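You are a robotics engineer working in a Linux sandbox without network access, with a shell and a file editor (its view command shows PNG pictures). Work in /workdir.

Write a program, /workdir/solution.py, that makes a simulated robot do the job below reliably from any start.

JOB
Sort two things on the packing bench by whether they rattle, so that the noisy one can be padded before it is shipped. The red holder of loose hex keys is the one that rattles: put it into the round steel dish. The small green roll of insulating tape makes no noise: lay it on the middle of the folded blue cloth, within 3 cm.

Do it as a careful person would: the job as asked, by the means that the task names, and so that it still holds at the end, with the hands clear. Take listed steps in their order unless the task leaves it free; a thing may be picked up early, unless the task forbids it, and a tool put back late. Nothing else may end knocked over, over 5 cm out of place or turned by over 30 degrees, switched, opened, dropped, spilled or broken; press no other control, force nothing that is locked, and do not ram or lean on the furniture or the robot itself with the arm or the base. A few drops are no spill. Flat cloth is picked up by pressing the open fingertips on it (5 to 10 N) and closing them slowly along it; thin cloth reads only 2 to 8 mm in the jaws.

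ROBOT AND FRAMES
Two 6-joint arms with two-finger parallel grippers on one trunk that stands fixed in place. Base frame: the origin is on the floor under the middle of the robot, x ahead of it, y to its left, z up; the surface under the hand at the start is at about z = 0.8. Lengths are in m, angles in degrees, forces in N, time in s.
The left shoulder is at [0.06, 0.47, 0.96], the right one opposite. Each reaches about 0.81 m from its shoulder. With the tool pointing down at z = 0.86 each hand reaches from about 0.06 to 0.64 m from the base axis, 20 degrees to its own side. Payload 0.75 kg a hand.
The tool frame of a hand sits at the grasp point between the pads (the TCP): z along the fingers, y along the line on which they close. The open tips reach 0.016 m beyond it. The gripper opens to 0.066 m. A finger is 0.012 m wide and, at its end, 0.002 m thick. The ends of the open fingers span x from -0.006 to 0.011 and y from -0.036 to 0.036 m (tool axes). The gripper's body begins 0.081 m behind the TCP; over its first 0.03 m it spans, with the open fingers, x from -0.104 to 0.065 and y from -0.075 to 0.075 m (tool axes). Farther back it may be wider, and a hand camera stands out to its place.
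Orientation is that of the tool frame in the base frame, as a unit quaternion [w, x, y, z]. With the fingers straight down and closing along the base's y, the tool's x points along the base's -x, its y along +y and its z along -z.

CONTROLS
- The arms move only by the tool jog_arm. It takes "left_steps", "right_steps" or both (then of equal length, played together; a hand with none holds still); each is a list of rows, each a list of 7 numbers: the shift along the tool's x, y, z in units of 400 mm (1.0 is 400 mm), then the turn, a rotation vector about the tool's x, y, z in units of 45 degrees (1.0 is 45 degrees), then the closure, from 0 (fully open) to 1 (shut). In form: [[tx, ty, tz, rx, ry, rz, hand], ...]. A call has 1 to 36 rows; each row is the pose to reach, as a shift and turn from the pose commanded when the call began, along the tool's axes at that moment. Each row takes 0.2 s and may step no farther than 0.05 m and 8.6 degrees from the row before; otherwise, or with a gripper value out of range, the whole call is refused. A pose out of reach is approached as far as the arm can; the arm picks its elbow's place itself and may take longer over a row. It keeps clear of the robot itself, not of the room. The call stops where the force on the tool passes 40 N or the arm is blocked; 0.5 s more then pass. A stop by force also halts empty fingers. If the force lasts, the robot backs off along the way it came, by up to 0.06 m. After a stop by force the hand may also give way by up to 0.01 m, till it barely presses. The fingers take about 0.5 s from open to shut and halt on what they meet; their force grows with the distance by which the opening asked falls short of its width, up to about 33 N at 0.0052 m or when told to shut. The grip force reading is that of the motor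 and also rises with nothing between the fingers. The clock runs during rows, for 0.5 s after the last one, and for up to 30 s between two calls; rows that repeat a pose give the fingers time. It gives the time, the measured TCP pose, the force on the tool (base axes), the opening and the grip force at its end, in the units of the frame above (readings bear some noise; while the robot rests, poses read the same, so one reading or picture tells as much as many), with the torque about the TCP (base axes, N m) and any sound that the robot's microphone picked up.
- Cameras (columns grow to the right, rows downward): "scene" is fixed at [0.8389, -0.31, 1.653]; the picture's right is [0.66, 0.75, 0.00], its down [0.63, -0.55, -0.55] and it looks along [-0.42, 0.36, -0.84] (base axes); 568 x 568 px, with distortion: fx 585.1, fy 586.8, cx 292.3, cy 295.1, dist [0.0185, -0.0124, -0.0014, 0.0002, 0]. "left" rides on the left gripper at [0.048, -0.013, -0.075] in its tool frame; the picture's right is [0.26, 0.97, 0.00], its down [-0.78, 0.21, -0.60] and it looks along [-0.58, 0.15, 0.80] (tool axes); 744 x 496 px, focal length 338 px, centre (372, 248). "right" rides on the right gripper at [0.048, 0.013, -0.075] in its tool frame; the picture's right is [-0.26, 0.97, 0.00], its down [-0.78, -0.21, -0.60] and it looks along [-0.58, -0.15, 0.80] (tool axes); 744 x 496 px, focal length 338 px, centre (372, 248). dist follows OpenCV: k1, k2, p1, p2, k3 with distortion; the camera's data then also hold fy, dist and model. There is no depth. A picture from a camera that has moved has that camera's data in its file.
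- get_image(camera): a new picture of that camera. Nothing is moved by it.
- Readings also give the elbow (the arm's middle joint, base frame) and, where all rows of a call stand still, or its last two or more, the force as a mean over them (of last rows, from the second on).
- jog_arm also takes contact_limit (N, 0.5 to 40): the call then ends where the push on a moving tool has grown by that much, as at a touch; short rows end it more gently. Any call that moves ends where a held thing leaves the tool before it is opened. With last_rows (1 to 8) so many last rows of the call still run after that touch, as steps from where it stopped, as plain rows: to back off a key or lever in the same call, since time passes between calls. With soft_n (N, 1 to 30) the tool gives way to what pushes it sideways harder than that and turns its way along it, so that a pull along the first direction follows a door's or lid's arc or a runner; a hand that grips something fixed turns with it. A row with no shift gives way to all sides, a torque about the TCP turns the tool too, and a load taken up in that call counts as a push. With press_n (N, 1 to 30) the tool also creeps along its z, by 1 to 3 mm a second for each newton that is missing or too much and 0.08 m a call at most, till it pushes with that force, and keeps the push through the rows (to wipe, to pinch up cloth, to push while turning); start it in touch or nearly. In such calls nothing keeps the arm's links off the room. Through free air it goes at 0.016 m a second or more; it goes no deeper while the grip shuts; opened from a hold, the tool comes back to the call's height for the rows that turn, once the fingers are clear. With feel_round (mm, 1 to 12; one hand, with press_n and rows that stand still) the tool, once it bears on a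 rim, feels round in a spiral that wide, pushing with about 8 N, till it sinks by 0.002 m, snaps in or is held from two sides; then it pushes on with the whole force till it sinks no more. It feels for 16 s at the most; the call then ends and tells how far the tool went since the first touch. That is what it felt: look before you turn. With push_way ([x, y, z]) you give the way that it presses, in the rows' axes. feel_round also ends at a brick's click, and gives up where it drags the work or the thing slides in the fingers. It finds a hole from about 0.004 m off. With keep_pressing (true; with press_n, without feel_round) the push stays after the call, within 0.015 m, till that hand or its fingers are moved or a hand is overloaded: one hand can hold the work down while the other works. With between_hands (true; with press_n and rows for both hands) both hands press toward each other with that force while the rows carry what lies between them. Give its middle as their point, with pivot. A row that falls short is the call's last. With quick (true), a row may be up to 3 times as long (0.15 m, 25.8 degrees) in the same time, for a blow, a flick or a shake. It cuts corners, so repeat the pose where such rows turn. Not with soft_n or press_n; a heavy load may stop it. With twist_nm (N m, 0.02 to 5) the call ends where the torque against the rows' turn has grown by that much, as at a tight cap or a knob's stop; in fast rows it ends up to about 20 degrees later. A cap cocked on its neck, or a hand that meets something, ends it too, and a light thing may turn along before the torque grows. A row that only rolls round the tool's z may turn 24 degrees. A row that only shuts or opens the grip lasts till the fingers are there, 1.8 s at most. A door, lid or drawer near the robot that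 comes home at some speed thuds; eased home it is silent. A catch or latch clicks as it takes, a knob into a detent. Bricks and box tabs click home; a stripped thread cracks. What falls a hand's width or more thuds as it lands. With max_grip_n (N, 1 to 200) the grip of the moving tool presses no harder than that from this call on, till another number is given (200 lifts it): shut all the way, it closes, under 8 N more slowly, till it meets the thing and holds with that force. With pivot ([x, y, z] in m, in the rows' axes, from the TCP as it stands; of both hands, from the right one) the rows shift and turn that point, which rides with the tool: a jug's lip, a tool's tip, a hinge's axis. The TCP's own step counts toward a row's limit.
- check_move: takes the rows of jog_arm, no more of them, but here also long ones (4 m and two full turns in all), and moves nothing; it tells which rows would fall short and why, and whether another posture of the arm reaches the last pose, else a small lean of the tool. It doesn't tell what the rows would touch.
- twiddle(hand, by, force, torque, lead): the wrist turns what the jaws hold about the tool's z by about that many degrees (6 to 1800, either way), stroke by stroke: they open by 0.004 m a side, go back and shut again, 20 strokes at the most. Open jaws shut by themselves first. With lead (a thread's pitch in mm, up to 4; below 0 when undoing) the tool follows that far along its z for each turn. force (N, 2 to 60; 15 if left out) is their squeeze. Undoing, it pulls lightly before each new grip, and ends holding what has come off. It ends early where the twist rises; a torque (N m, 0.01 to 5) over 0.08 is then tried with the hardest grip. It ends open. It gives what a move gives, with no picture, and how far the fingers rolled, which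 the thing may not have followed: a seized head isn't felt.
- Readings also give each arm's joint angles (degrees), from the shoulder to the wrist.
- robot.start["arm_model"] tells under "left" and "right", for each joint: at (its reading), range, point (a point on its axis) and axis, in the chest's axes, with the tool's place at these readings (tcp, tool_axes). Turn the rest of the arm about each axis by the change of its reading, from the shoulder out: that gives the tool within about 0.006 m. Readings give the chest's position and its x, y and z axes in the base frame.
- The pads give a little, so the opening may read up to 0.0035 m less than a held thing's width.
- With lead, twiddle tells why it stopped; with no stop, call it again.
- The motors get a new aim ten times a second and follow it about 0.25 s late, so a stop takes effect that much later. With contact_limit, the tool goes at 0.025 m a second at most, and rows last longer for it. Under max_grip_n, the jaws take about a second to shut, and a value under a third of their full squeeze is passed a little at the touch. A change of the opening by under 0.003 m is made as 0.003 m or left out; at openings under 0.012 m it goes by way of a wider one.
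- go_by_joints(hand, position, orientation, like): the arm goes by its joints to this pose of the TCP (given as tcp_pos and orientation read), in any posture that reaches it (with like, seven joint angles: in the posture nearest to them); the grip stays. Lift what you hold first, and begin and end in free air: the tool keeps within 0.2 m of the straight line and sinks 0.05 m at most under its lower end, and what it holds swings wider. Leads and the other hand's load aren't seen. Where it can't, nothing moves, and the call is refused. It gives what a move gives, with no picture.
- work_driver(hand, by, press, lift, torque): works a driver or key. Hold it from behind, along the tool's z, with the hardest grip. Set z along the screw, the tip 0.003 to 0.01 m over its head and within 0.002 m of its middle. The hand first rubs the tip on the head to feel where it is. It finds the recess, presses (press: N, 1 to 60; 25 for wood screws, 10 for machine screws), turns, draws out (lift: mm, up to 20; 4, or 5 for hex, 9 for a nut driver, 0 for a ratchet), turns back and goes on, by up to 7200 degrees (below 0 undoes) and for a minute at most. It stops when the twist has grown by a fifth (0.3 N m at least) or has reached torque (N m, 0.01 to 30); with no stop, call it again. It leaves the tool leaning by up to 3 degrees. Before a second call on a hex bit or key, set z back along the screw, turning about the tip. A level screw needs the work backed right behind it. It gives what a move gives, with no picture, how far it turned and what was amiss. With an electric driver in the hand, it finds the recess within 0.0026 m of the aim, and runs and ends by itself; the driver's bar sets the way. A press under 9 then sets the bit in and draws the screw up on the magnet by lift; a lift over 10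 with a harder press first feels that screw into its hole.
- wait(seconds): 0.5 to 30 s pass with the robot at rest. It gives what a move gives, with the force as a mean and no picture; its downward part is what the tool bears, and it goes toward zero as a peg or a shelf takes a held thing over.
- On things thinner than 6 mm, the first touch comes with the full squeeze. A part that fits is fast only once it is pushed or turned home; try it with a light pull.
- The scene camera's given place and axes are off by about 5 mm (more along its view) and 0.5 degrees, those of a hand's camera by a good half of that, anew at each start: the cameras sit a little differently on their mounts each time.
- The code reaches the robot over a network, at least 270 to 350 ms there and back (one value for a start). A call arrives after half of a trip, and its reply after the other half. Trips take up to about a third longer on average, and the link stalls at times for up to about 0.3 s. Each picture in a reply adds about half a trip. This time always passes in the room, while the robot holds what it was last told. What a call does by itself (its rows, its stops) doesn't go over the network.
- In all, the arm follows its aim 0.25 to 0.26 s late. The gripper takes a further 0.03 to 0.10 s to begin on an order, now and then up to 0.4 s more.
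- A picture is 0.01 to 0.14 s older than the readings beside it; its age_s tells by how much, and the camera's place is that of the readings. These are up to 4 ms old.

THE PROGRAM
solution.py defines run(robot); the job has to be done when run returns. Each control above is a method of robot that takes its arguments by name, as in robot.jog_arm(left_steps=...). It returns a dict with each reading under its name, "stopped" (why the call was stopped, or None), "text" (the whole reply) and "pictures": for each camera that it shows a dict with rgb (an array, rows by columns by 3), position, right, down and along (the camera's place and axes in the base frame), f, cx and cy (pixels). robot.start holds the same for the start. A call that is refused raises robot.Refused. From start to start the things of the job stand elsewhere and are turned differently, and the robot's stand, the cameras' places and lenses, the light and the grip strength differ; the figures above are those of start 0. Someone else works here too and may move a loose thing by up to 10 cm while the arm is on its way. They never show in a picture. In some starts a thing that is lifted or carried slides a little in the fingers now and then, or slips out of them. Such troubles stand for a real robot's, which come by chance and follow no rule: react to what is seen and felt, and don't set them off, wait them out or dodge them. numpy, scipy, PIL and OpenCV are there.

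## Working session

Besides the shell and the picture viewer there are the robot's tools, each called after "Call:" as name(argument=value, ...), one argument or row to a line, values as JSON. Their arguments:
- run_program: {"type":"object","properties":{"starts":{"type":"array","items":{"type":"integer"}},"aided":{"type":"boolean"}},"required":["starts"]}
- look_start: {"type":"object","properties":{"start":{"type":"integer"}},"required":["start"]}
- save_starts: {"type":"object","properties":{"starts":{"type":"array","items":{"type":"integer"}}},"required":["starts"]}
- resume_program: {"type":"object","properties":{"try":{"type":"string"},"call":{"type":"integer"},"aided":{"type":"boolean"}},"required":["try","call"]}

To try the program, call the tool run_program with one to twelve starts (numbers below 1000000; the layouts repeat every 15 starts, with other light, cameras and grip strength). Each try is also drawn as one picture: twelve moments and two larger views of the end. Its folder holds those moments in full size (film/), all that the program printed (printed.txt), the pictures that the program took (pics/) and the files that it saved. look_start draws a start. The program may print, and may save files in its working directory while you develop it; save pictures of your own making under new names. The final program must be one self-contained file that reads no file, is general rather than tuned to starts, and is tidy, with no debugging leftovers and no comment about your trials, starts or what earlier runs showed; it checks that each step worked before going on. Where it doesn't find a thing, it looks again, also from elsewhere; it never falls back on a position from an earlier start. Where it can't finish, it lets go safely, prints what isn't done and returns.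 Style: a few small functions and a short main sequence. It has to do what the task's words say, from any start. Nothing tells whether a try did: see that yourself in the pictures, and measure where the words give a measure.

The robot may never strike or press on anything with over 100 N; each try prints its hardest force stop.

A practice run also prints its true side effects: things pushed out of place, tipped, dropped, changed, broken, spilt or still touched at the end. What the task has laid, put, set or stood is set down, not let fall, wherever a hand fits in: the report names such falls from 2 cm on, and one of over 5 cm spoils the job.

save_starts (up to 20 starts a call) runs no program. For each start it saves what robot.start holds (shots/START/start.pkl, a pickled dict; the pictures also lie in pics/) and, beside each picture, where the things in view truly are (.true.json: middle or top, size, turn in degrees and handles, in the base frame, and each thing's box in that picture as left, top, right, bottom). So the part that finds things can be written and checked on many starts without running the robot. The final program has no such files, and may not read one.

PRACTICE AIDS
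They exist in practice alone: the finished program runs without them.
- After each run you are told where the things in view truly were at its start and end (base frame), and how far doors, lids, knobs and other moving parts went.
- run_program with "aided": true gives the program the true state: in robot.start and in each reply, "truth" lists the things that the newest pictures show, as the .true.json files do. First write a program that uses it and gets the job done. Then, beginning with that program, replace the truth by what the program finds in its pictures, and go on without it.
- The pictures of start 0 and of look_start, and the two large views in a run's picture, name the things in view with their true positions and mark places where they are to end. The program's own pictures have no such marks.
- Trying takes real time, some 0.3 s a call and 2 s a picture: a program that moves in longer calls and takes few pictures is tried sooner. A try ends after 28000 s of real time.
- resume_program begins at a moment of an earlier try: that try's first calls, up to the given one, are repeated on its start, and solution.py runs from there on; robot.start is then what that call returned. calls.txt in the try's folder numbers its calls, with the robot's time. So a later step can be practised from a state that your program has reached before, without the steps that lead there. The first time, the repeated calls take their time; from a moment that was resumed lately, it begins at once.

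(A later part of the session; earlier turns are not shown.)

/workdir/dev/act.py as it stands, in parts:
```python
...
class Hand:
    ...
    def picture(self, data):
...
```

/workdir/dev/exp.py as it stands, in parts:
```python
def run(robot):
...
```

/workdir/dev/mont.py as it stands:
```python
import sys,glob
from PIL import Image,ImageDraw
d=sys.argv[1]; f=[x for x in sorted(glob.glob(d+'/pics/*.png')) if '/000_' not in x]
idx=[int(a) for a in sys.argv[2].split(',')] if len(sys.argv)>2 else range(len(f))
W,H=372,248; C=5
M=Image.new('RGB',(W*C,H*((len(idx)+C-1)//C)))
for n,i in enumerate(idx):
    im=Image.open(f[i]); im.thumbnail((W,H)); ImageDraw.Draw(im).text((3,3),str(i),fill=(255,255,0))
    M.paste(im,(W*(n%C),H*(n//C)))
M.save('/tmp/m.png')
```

View /tmp/m.png

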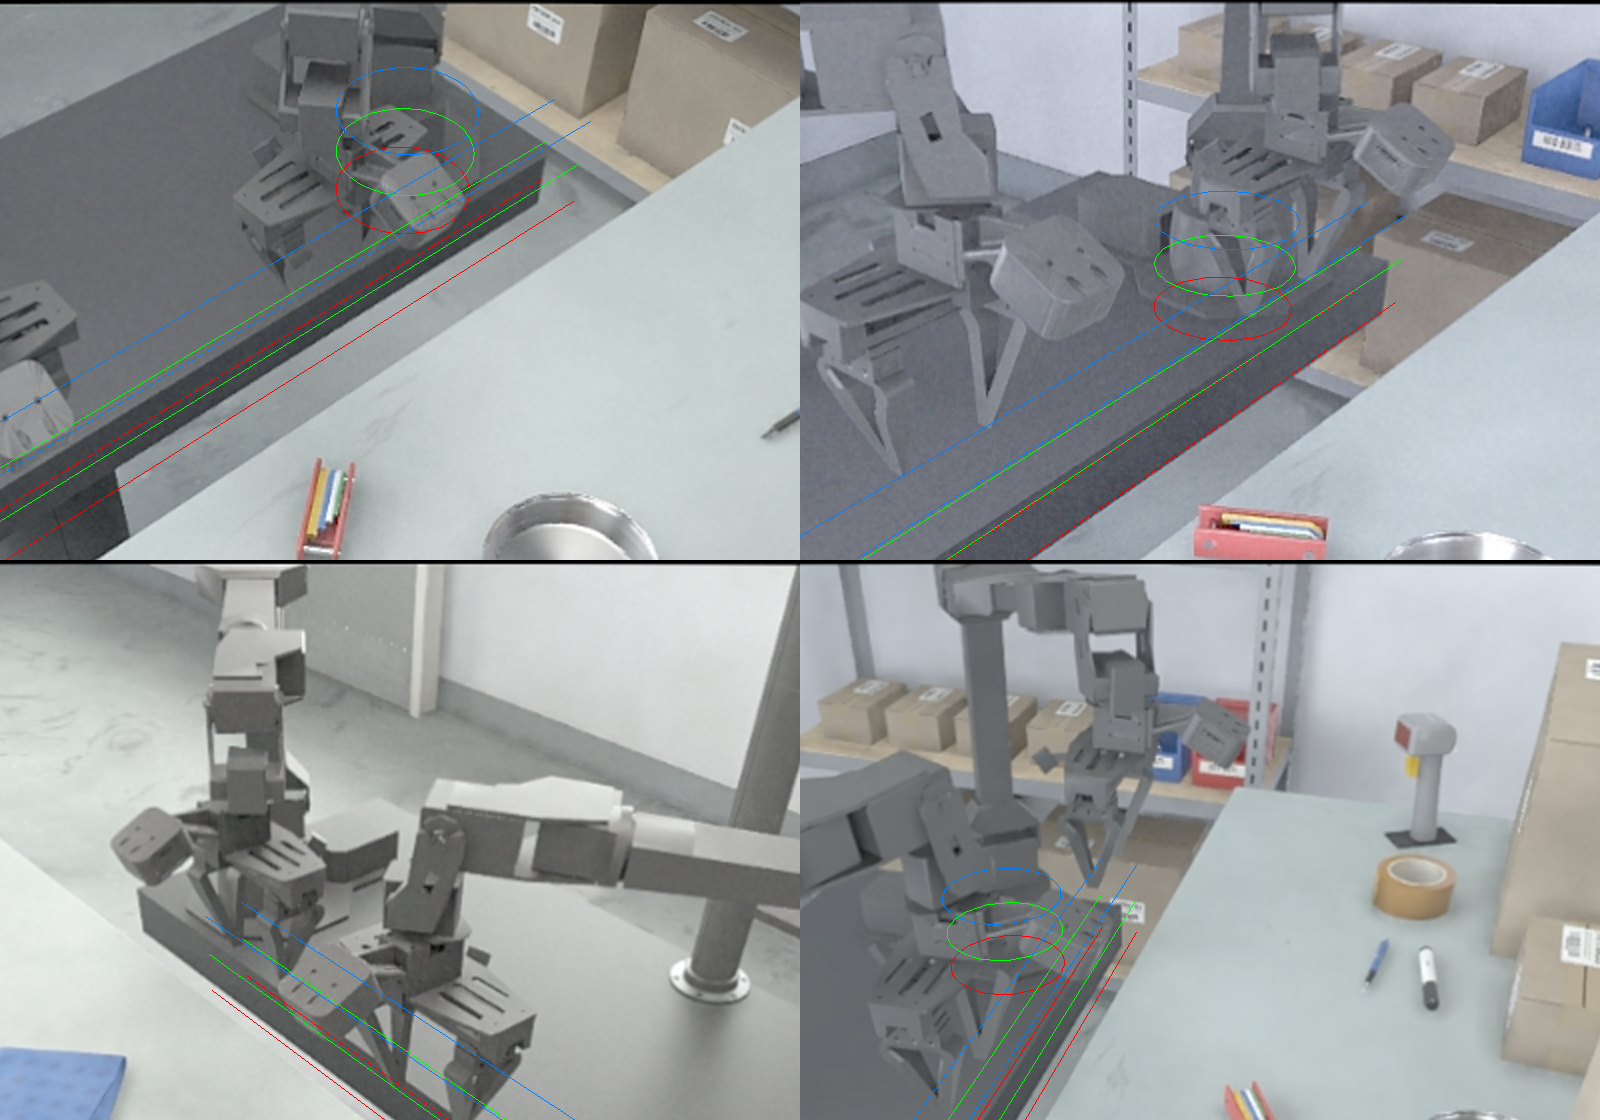

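```bash
cd /workdir; cat > dev/replay.py <<'E'
import pickle,glob,json,numpy as np,os
from PIL import Image
def load(run, src=('dev/vis.py','dev/act.py')):
    ns={}
    exec(''.join(open(f).read() for f in src),ns)
    log=pickle.load(open(run+'/log.pkl','rb'))
    files=[x for x in sorted(glob.glob(run+'/pics/*.png')) if '/000_' not in x]
    start=pickle.load(open(run+'/start.pkl','rb')) if os.path.exists(run+'/start.pkl') else pickle.load(open(f"shots/{run.split('start')[1]}/start.pkl",'rb'))
    class R: pass
    R.start=start
    readings=dict(start)
    hands={s:ns['Hand'](R,readings,s) for s in ('left','right')}
    def pic(i):
        n,cam,rd,data,truth=log[i][:5]
        data=dict(data,rgb=np.array(Image.open(files[i]).convert('RGB')))
        readings.update(rd)
        return (ns['Picture'](data) if cam=='scene' else hands[cam].picture(data)),hands.get(cam),truth
    return ns,log,pic
def fmt(s):
    return None if s is None else (np.round(s.foot*1000).tolist(),round(float(s.yaw)),np.round(s.slope,1).tolist(),round(float(s.miss)*1000,1),round(float(s.seen),2))
E
grep -v "^[0-9]* [lr] d" runs/005_start13/printed.txt | cut -c1-200 | tail -60; python dev/mont.py runs/005_start13
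```

```text
[np.float32(0.81), np.float32(0.53), np.float32(1.53)]
   exp ([672.0, 184.0, 898.0], -25, None, 0.0, 0.0)
   held None
  pic 13 left call 32 hex [0.404, 0.221, 0.814]-45.0 stee[0.715, 0.172, 0.821]143.0 insu[0.41, 0.084, 0.809]-156.0 fold[0.449, -0.159, 0.81]107.0
   goal ([714.0, 169.0, 800.0], 0, [0.6, -0.0], 0.0, 0.39)
[np.float32(0.59), np.float32(0.39), np.float32(1.51)]
   exp ([716.0, 163.0, 870.0], -25, None, 0.0, 0.0)
   held None
  pic 14 left call 37 hex [0.404, 0.221, 0.814]-45.0 stee[0.715, 0.172, 0.821]143.0 insu[0.41, 0.084, 0.809]-156.0 fold[0.449, -0.159, 0.81]107.0
   goal None
[np.float32(0.23), np.float32(0.3), np.float32(0.75)]
   exp ([717.0, 168.0, 831.0], -25, None, 0.0, 0.0)
   held None
  pic 15 scene call 38 hex [0.404, 0.221, 0.814]-45.0 stee[0.715, 0.172, 0.821]143.0 insu[0.41, 0.084, 0.809]-156.0 fold[0.449, -0.159, 0.81]107.0
   TEXT ["stopped in row 3 (left hand): the force on the tool changed by as much as was asked; the commanded pose now lies on the row's line, as far along as the tool got"]
  pic 16 left call 40 hex [0.404, 0.221, 0.814]-45.0 stee[0.715, 0.172, 0.821]143.0 insu[0.41, 0.084, 0.809]-156.0 fold[0.449, -0.159, 0.81]107.0
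   jaws (0.018,) 0.018 0.1 [710. 171. 852.] 
  pic 17 left call 44 hex [0.404, 0.221, 0.814]-45.0 stee[0.715, 0.172, 0.821]143.0 insu[0.41, 0.084, 0.809]-156.0 fold[0.449, -0.159, 0.81]107.0
   end None
   endgoal ([713.0, 174.0, 801.0], 0, [0.7, -0.4], 0.0, 0.72)
  pic 18 scene call 46 hex [0.404, 0.221, 0.814]-45.0 stee[0.715, 0.172, 0.821]143.0 insu[0.41, 0.084, 0.809]-156.0 fold[0.449, -0.159, 0.81]107.0
tilt 18 heading 56.98607186534031 59.0063420904018
  pic 19 right call 49 hex [0.404, 0.221, 0.814]-45.0 stee[0.715, 0.172, 0.821]143.0 insu[0.41, 0.084, 0.809]-156.0 fold[0.449, -0.159, 0.81]107.0
   look ([406.0, 85.0, 801.0], 38, [-0.7, -0.2], 0.1, 1.0)
  pic 20 right call 51 hex [0.404, 0.221, 0.814]-45.0 stee[0.715, 0.172, 0.821]143.0 insu[0.41, 0.084, 0.809]-156.0 fold[0.449, -0.159, 0.81]107.0
   look ([408.0, 84.0, 800.0], 19, [-0.9, -0.6], 0.2, 0.9)
   TEXT ["stopped in row 2 (right hand): the force on the tool changed by as much as was asked; the commanded pose now lies on the row's line, as far along as the tool got"]
  pic 21 right call 54 hex [0.404, 0.221, 0.814]-45.0 stee[0.715, 0.172, 0.821]143.0 insu[0.41, 0.084, 0.809]-156.0 fold[0.449, -0.159, 0.81]107.0
   bottom ([409.0, 84.0, 800.0], 20, [-1.1, -0.5], 0.1, 0.85)
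   jaws (0,) 0.0142 29.4 [388.  99. 815.] 
   exp ([406.0, 87.0, 873.0], 58, None, 0.0, 0.0)
  pic 22 right call 57 hex [0.404, 0.221, 0.814]-45.0 stee[0.715, 0.172, 0.821]143.0 insu[0.407, 0.084, 0.882]-156.0 fold[0.449, -0.159, 0.81]107.0
   held ([407.0, 86.0, 872.0], 58, [0.7, -1.1], 0.1, 0.69)
  pic 23 right call 60 hex [0.404, 0.221, 0.814]-45.0 stee[0.715, 0.172, 0.821]143.0 insu[0.357, -0.244, 0.91]-175.0 fold[0.449, -0.159, 0.81]107.0
   goal ([442.0, -121.0, 786.0], 9, [7.2, 5.4], 0.8, 0.48)
[np.float32(0.94), np.float32(0.72), np.float32(1.3)]
   exp ([354.0, -243.0, 901.0], 38, None, 0.0, 0.0)
   held ([356.0, -243.0, 900.0], 37, [-0.5, -5.2], 0.2, 0.67)
  pic 24 right call 63 hex [0.404, 0.221, 0.814]-45.0 stee[0.715, 0.172, 0.821]143.0 insu[0.414, -0.203, 0.91]-175.0 fold[0.449, -0.159, 0.81]107.0
   goal ([584.0, -127.0, 801.0], 103, [-0.2, 0.4], 1.3, 0.27)
[np.float32(0.94), np.float32(0.72), np.float32(1.3)]
   exp ([411.0, -202.0, 900.0], 38, None, 0.0, 0.0)
   held ([413.0, -202.0, 900.0], 38, [0.1, -3.6], 0.2, 0.67)
  pic 25 right call 65 hex [0.404, 0.221, 0.814]-45.0 stee[0.715, 0.172, 0.821]143.0 insu[0.449, -0.17, 0.879]-175.0 fold[0.449, -0.159, 0.81]107.0
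   goal None
[np.float32(0.94), np.float32(0.72), np.float32(1.3)]
   exp ([447.0, -170.0, 870.0], 38, None, 0.0, 0.0)
   held ([449.0, -169.0, 870.0], 38, [-0.0, -4.0], 0.1, 0.67)
  pic 26 right call 68 hex [0.404, 0.221, 0.814]-45.0 stee[0.715, 0.172, 0.821]143.0 insu[0.45, -0.171, 0.847]-175.0 fold[0.449, -0.159, 0.81]107.0
   goal None
[np.float32(0.94), np.float32(0.72), np.float32(1.3)]
   exp ([448.0, -171.0, 838.0], 38, None, 0.0, 0.0)
   held ([450.0, -171.0, 837.0], 38, [-0.3, -4.8], 0.1, 0.65)
  pic 27 scene call 69 hex [0.404, 0.221, 0.814]-45.0 stee[0.715, 0.172, 0.821]143.0 insu[0.45, -0.171, 0.847]-175.0 fold[0.449, -0.159, 0.81]107.0
   TEXT ["stopped in row 5 (right hand): the force on the tool changed by as much as was asked; the commanded pose now lies on the row's line, as far along as the tool got"]
  pic 28 right call 71 hex [0.404, 0.221, 0.814]-45.0 stee[0.715, 0.172, 0.821]143.0 insu[0.449, -0.171, 0.829]-175.0 fold[0.449, -0.159, 0.809]107.0
   jaws (0.031799999999999995,) 0.0318 0.0 [ 434. -153.  834.] 
  pic 29 right call 75 hex [0.404, 0.221, 0.814]-45.0 stee[0.715, 0.172, 0.821]143.0 insu[0.45, -0.171, 0.83]-175.0 fold[0.449, -0.159, 0.81]107.0
   end None
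   endgoal ([439.0, -154.0, 803.0], 15, [-0.6, 0.6], 1.2, 0.44)
```

View /tmp/m.png

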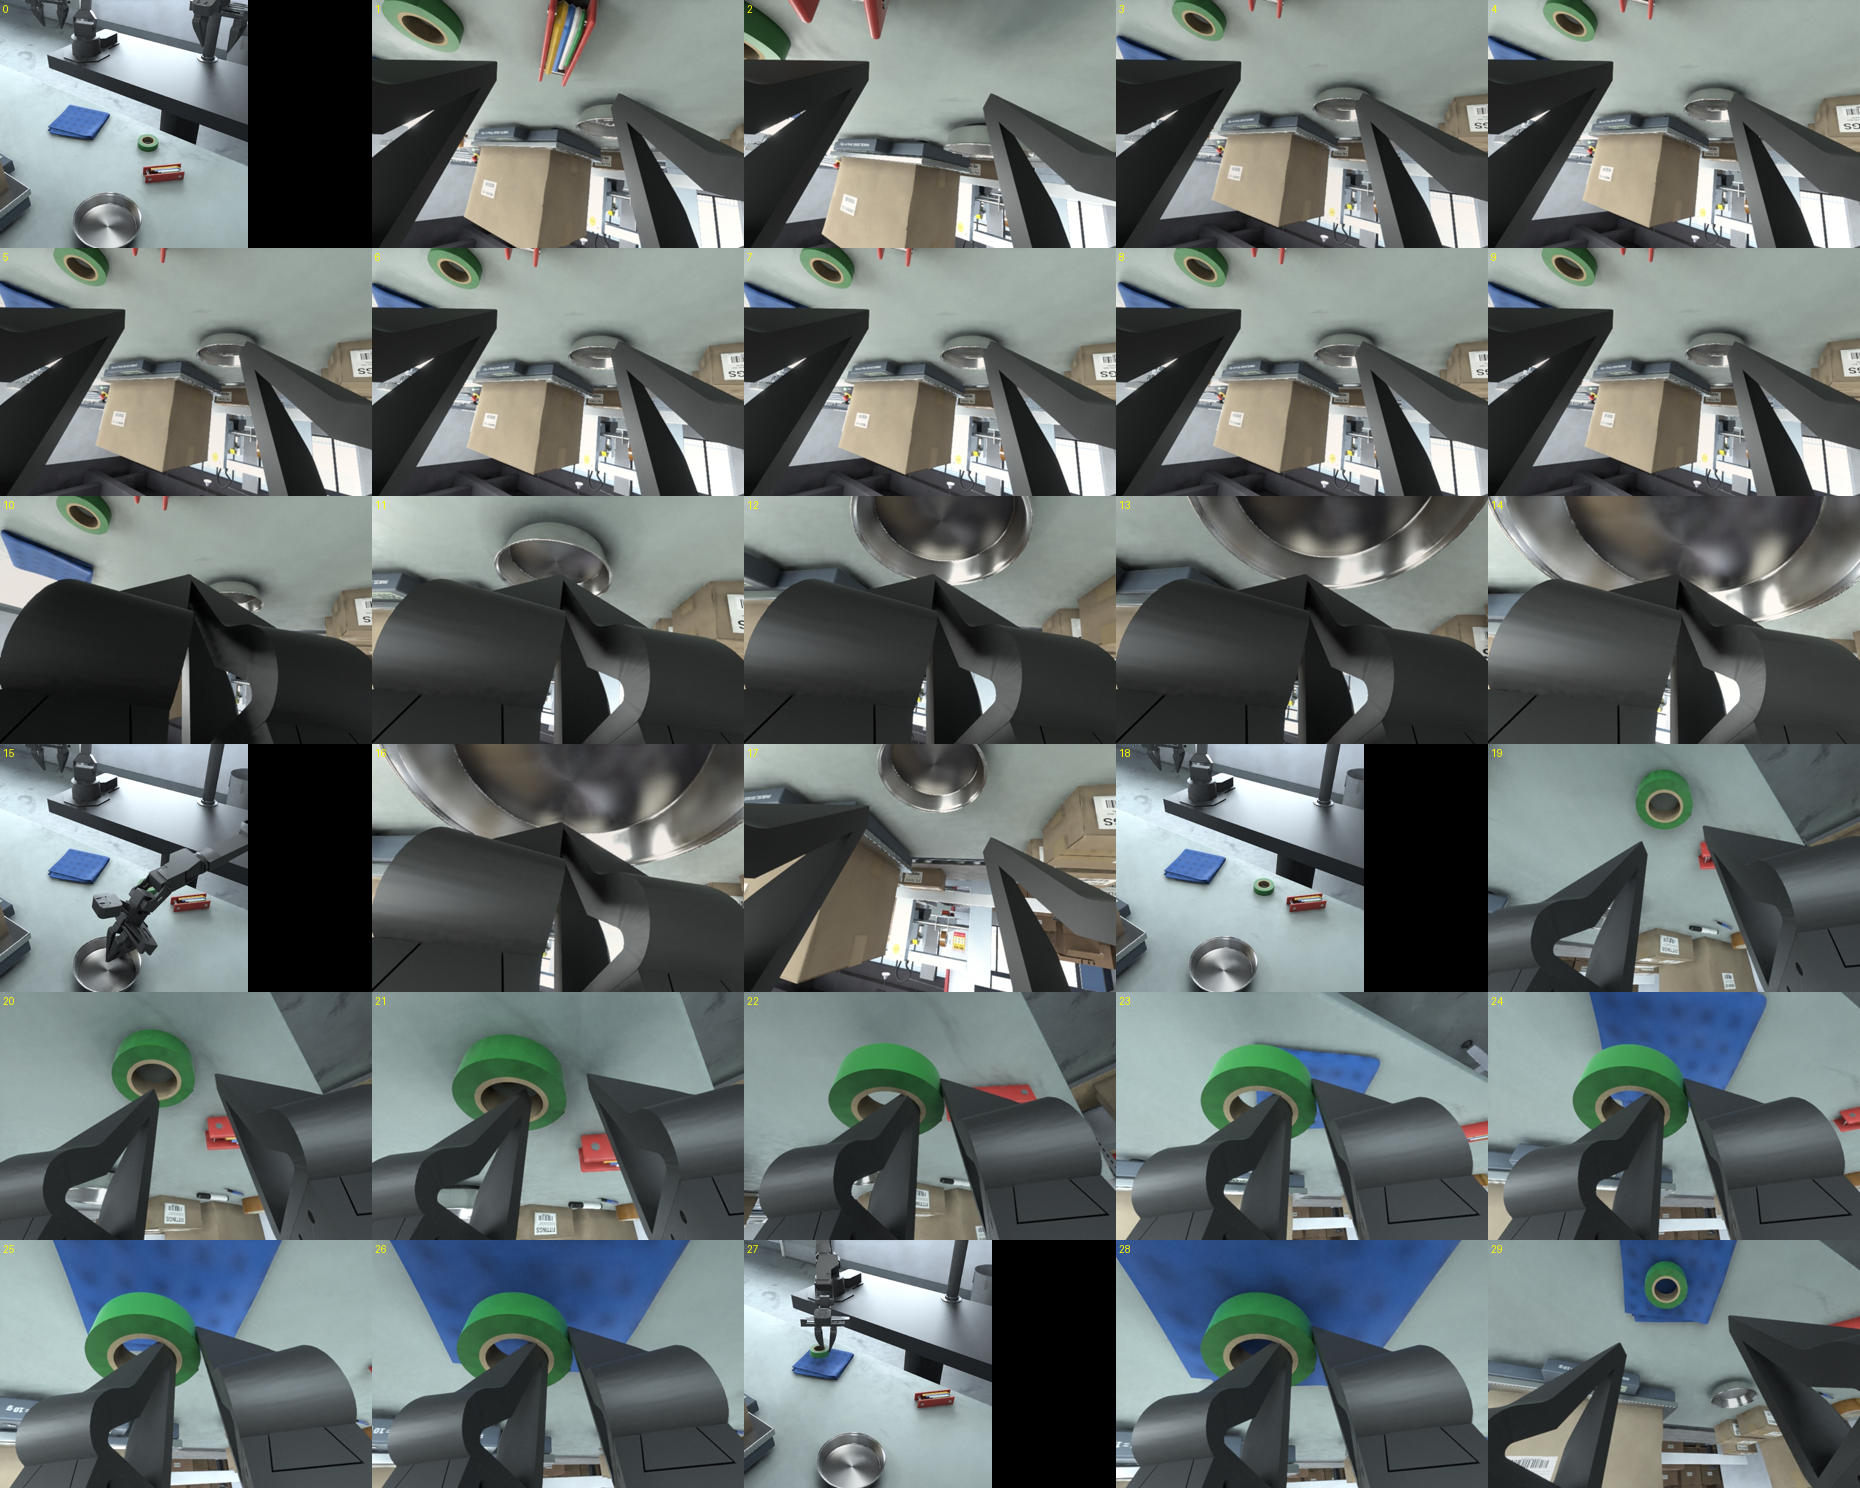

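```bash
cd /workdir; grep -v "^[0-9]* [lr] d" runs/005_start14/printed.txt | grep -v "^\[np" | cut -c1-150 | head -60; python dev/mont.py runs/005_start14
```

```text
mount [-3.15950903 -4.3069033   1.90432392] [ 1.90615728 -1.74973619 -1.79132531]
  pic 0 scene call 2 hex [0.328, 0.055, 0.814]178.0 stee[0.563, 0.272, 0.821]173.0 insu[0.465, 0.075, 0.809]-35.0 fold[0.458, -0.127, 0.81]-94.0
tilt 0 heading -1.585924045893492 -57.9197906140596
  pic 1 left call 5 hex [0.328, 0.055, 0.814]178.0 stee[0.563, 0.272, 0.821]173.0 insu[0.465, 0.075, 0.809]-35.0 fold[0.458, -0.127, 0.81]-94.0
   look ([322.0, 46.0, 804.0], 178, [1.1, -0.2], 0.2, 0.48)
  pic 2 left call 8 hex [0.328, 0.055, 0.814]178.0 stee[0.563, 0.272, 0.821]173.0 insu[0.465, 0.075, 0.809]-35.0 fold[0.458, -0.127, 0.81]-94.0
   look ([325.0, 48.0, 799.0], 178, [1.4, -0.5], 0.3, 1.0)
  pic 3 left call 10 hex [0.328, 0.055, 0.814]178.0 stee[0.563, 0.272, 0.821]173.0 insu[0.465, 0.075, 0.809]-35.0 fold[0.458, -0.127, 0.81]-94.0
   look ([325.0, 48.0, 799.0], 178, [1.6, -0.1], 0.3, 1.0)
  pic 4 left call 12 hex [0.328, 0.055, 0.814]178.0 stee[0.563, 0.272, 0.821]173.0 insu[0.465, 0.075, 0.809]-35.0 fold[0.458, -0.127, 0.81]-94.0
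   bottom ([324.0, 49.0, 800.0], 179, [0.2, -0.7], 0.3, 0.79)
   jaws (0,) 0.0356 29.3 [315.  51. 816.] 
   exp ([325.0, 50.0, 873.0], -2, None, 0.0, 0.0)
  pic 5 left call 16 hex [0.329, 0.057, 0.888]177.0 stee[0.563, 0.272, 0.821]173.0 insu[0.465, 0.075, 0.809]-35.0 fold[0.458, -0.127, 0.81]-94.0
   held ([325.0, 51.0, 872.0], -2, [1.1, 0.6], 0.3, 0.85)
  pic 6 left call 19 hex [0.46, 0.316, 0.916]158.0 stee[0.563, 0.272, 0.821]173.0 insu[0.465, 0.075, 0.809]-35.0 fold[0.458, -0.127, 0.81]-94.0
   goal ([579.0, 267.0, 800.0], 0, [1.7, -0.4], 0.0, 0.32)
   exp ([459.0, 313.0, 901.0], -22, None, 0.0, 0.0)
   held ([460.0, 312.0, 901.0], -22, [-0.6, -0.8], 0.4, 0.81)
  pic 7 left call 22 hex [0.524, 0.29, 0.914]158.0 stee[0.563, 0.272, 0.821]173.0 insu[0.465, 0.075, 0.809]-35.0 fold[0.458, -0.127, 0.81]-94.0
   goal ([560.0, 278.0, 798.0], 0, [2.9, 0.5], 0.0, 0.28)
   exp ([524.0, 287.0, 899.0], -22, None, 0.0, 0.0)
   held ([524.0, 286.0, 898.0], -22, [-1.6, -1.7], 0.3, 0.88)
  pic 8 left call 24 hex [0.571, 0.27, 0.884]158.0 stee[0.563, 0.272, 0.821]173.0 insu[0.465, 0.075, 0.809]-35.0 fold[0.458, -0.127, 0.81]-94.0
   goal ([564.0, 269.0, 802.0], 0, [1.0, -1.1], 0.0, 0.31)
   exp ([570.0, 268.0, 869.0], -22, None, 0.0, 0.0)
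   held ([570.0, 267.0, 869.0], -22, [-1.6, -0.6], 0.3, 0.58)
  pic 9 left call 27 hex [0.569, 0.272, 0.851]158.0 stee[0.563, 0.272, 0.821]173.0 insu[0.465, 0.075, 0.809]-35.0 fold[0.458, -0.127, 0.81]-94.0
   goal ([567.0, 268.0, 802.0], 0, [1.7, -0.4], 0.0, 0.33)
   exp ([569.0, 269.0, 837.0], -22, None, 0.0, 0.0)
   held ([568.0, 269.0, 836.0], -22, [-2.0, -0.7], 0.3, 0.58)
  pic 10 scene call 28 hex [0.569, 0.272, 0.851]158.0 stee[0.563, 0.272, 0.821]173.0 insu[0.465, 0.075, 0.809]-35.0 fold[0.458, -0.127, 0.81]-94.0
   TEXT ["stopped in row 6 (left hand): the force on the tool changed by as much as was asked; the commanded pose now lies on the row's line, as far a
  pic 11 left call 30 hex [0.569, 0.272, 0.828]158.0 stee[0.563, 0.272, 0.821]172.0 insu[0.465, 0.075, 0.809]-35.0 fold[0.458, -0.127, 0.81]-94.0
   jaws (0.05349999999999999,) 0.0535 0.0 [557. 274. 830.] 
  pic 12 left call 34 hex [0.569, 0.272, 0.828]158.0 stee[0.563, 0.272, 0.821]172.0 insu[0.465, 0.075, 0.809]-35.0 fold[0.458, -0.127, 0.81]-94.0
   end ([566.0, 271.0, 841.0], 149, [6.2, 5.1], 6.6, 0.62)
   endgoal ([582.0, 259.0, 809.0], 0, [-0.4, -1.1], 0.0, 0.78)
  pic 13 scene call 36 hex [0.569, 0.272, 0.828]158.0 stee[0.563, 0.272, 0.821]172.0 insu[0.465, 0.075, 0.809]-35.0 fold[0.458, -0.127, 0.81]-94.0
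tilt 26 heading 52.82504320707192 54.76802405439782
  pic 14 right call 40 hex [0.569, 0.272, 0.828]158.0 stee[0.563, 0.272, 0.821]172.0 insu[0.465, 0.075, 0.809]-35.0 fold[0.458, -0.127, 0.81]-94.0
   look ([465.0, 70.0, 798.0], 30, [-0.9, -1.1], 0.2, 1.0)
  pic 15 right call 43 hex [0.569, 0.272, 0.828]158.0 stee[0.563, 0.272, 0.821]172.0 insu[0.465, 0.075, 0.809]-35.0 fold[0.458, -0.127, 0.81]-94.0
   look ([467.0, 69.0, 798.0], 16, [-1.1, -1.0], 0.2, 0.9)
   TEXT ["stopped in row 5 (right hand): the force on the tool changed by as much as was asked; the commanded pose now lies on the row's line, as far 
  pic 16 right call 45 hex [0.569, 0.272, 0.828]158.0 stee[0.563, 0.272, 0.821]172.0 insu[0.465, 0.075, 0.809]-35.0 fold[0.458, -0.127, 0.81]-94.0
   bottom ([468.0, 70.0, 798.0], 5, [-1.3, -0.9], 0.1, 0.83)
   jaws (0,) 0.0157 27.3 [446.  86. 813.] 
   TEXT ['stops so far: 1, the hardest at 40 N', 'stopped in row 2 (right hand): the force on the tool passed its limit at 40 N (the readings are from
   exp ([464.0, 69.0, 849.0], 53, None, 0.0, 0.0)
  pic 17 right call 50 hex [0.569, 0.272, 0.828]158.0 stee[0.563, 0.272, 0.821]172.0 insu[0.461, 0.073, 0.861]-33.0 fold[0.458, -0.127, 0.81]-94.0
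   held ([463.0, 69.0, 850.0], 53, [-0.6, -1.5], 0.2, 0.6)
   TEXT ['stops so far: 1, the hardest at 40 N']
  pic 18 right call 52 hex [0.569, 0.272, 0.828]158.0 stee[0.563, 0.272, 0.821]172.0 insu[0.374, -0.203, 0.908]-45.0 fold[0.458, -0.127, 0.81]-94.0
   goal ([488.0, -140.0, 785.0], 97, [-9.6, -9.5], 2.3, 0.67)
   exp ([375.0, -207.0, 896.0], 40, None, 0.0, 0.0)
   held ([376.0, -208.0, 897.0], 40, [-0.8, -2.7], 0.3, 0.62)
   TEXT ['stops so far: 1, the hardest at 40 N']
   TEXT ['stops so far: 1, the hardest at 40 N']
  pic 19 right call 55 hex [0.569, 0.272, 0.828]158.0 stee[0.563, 0.272, 0.821]172.0 insu[0.427, -0.158, 0.913]-45.0 fold[0.458, -0.127, 0.81]-94.0
```

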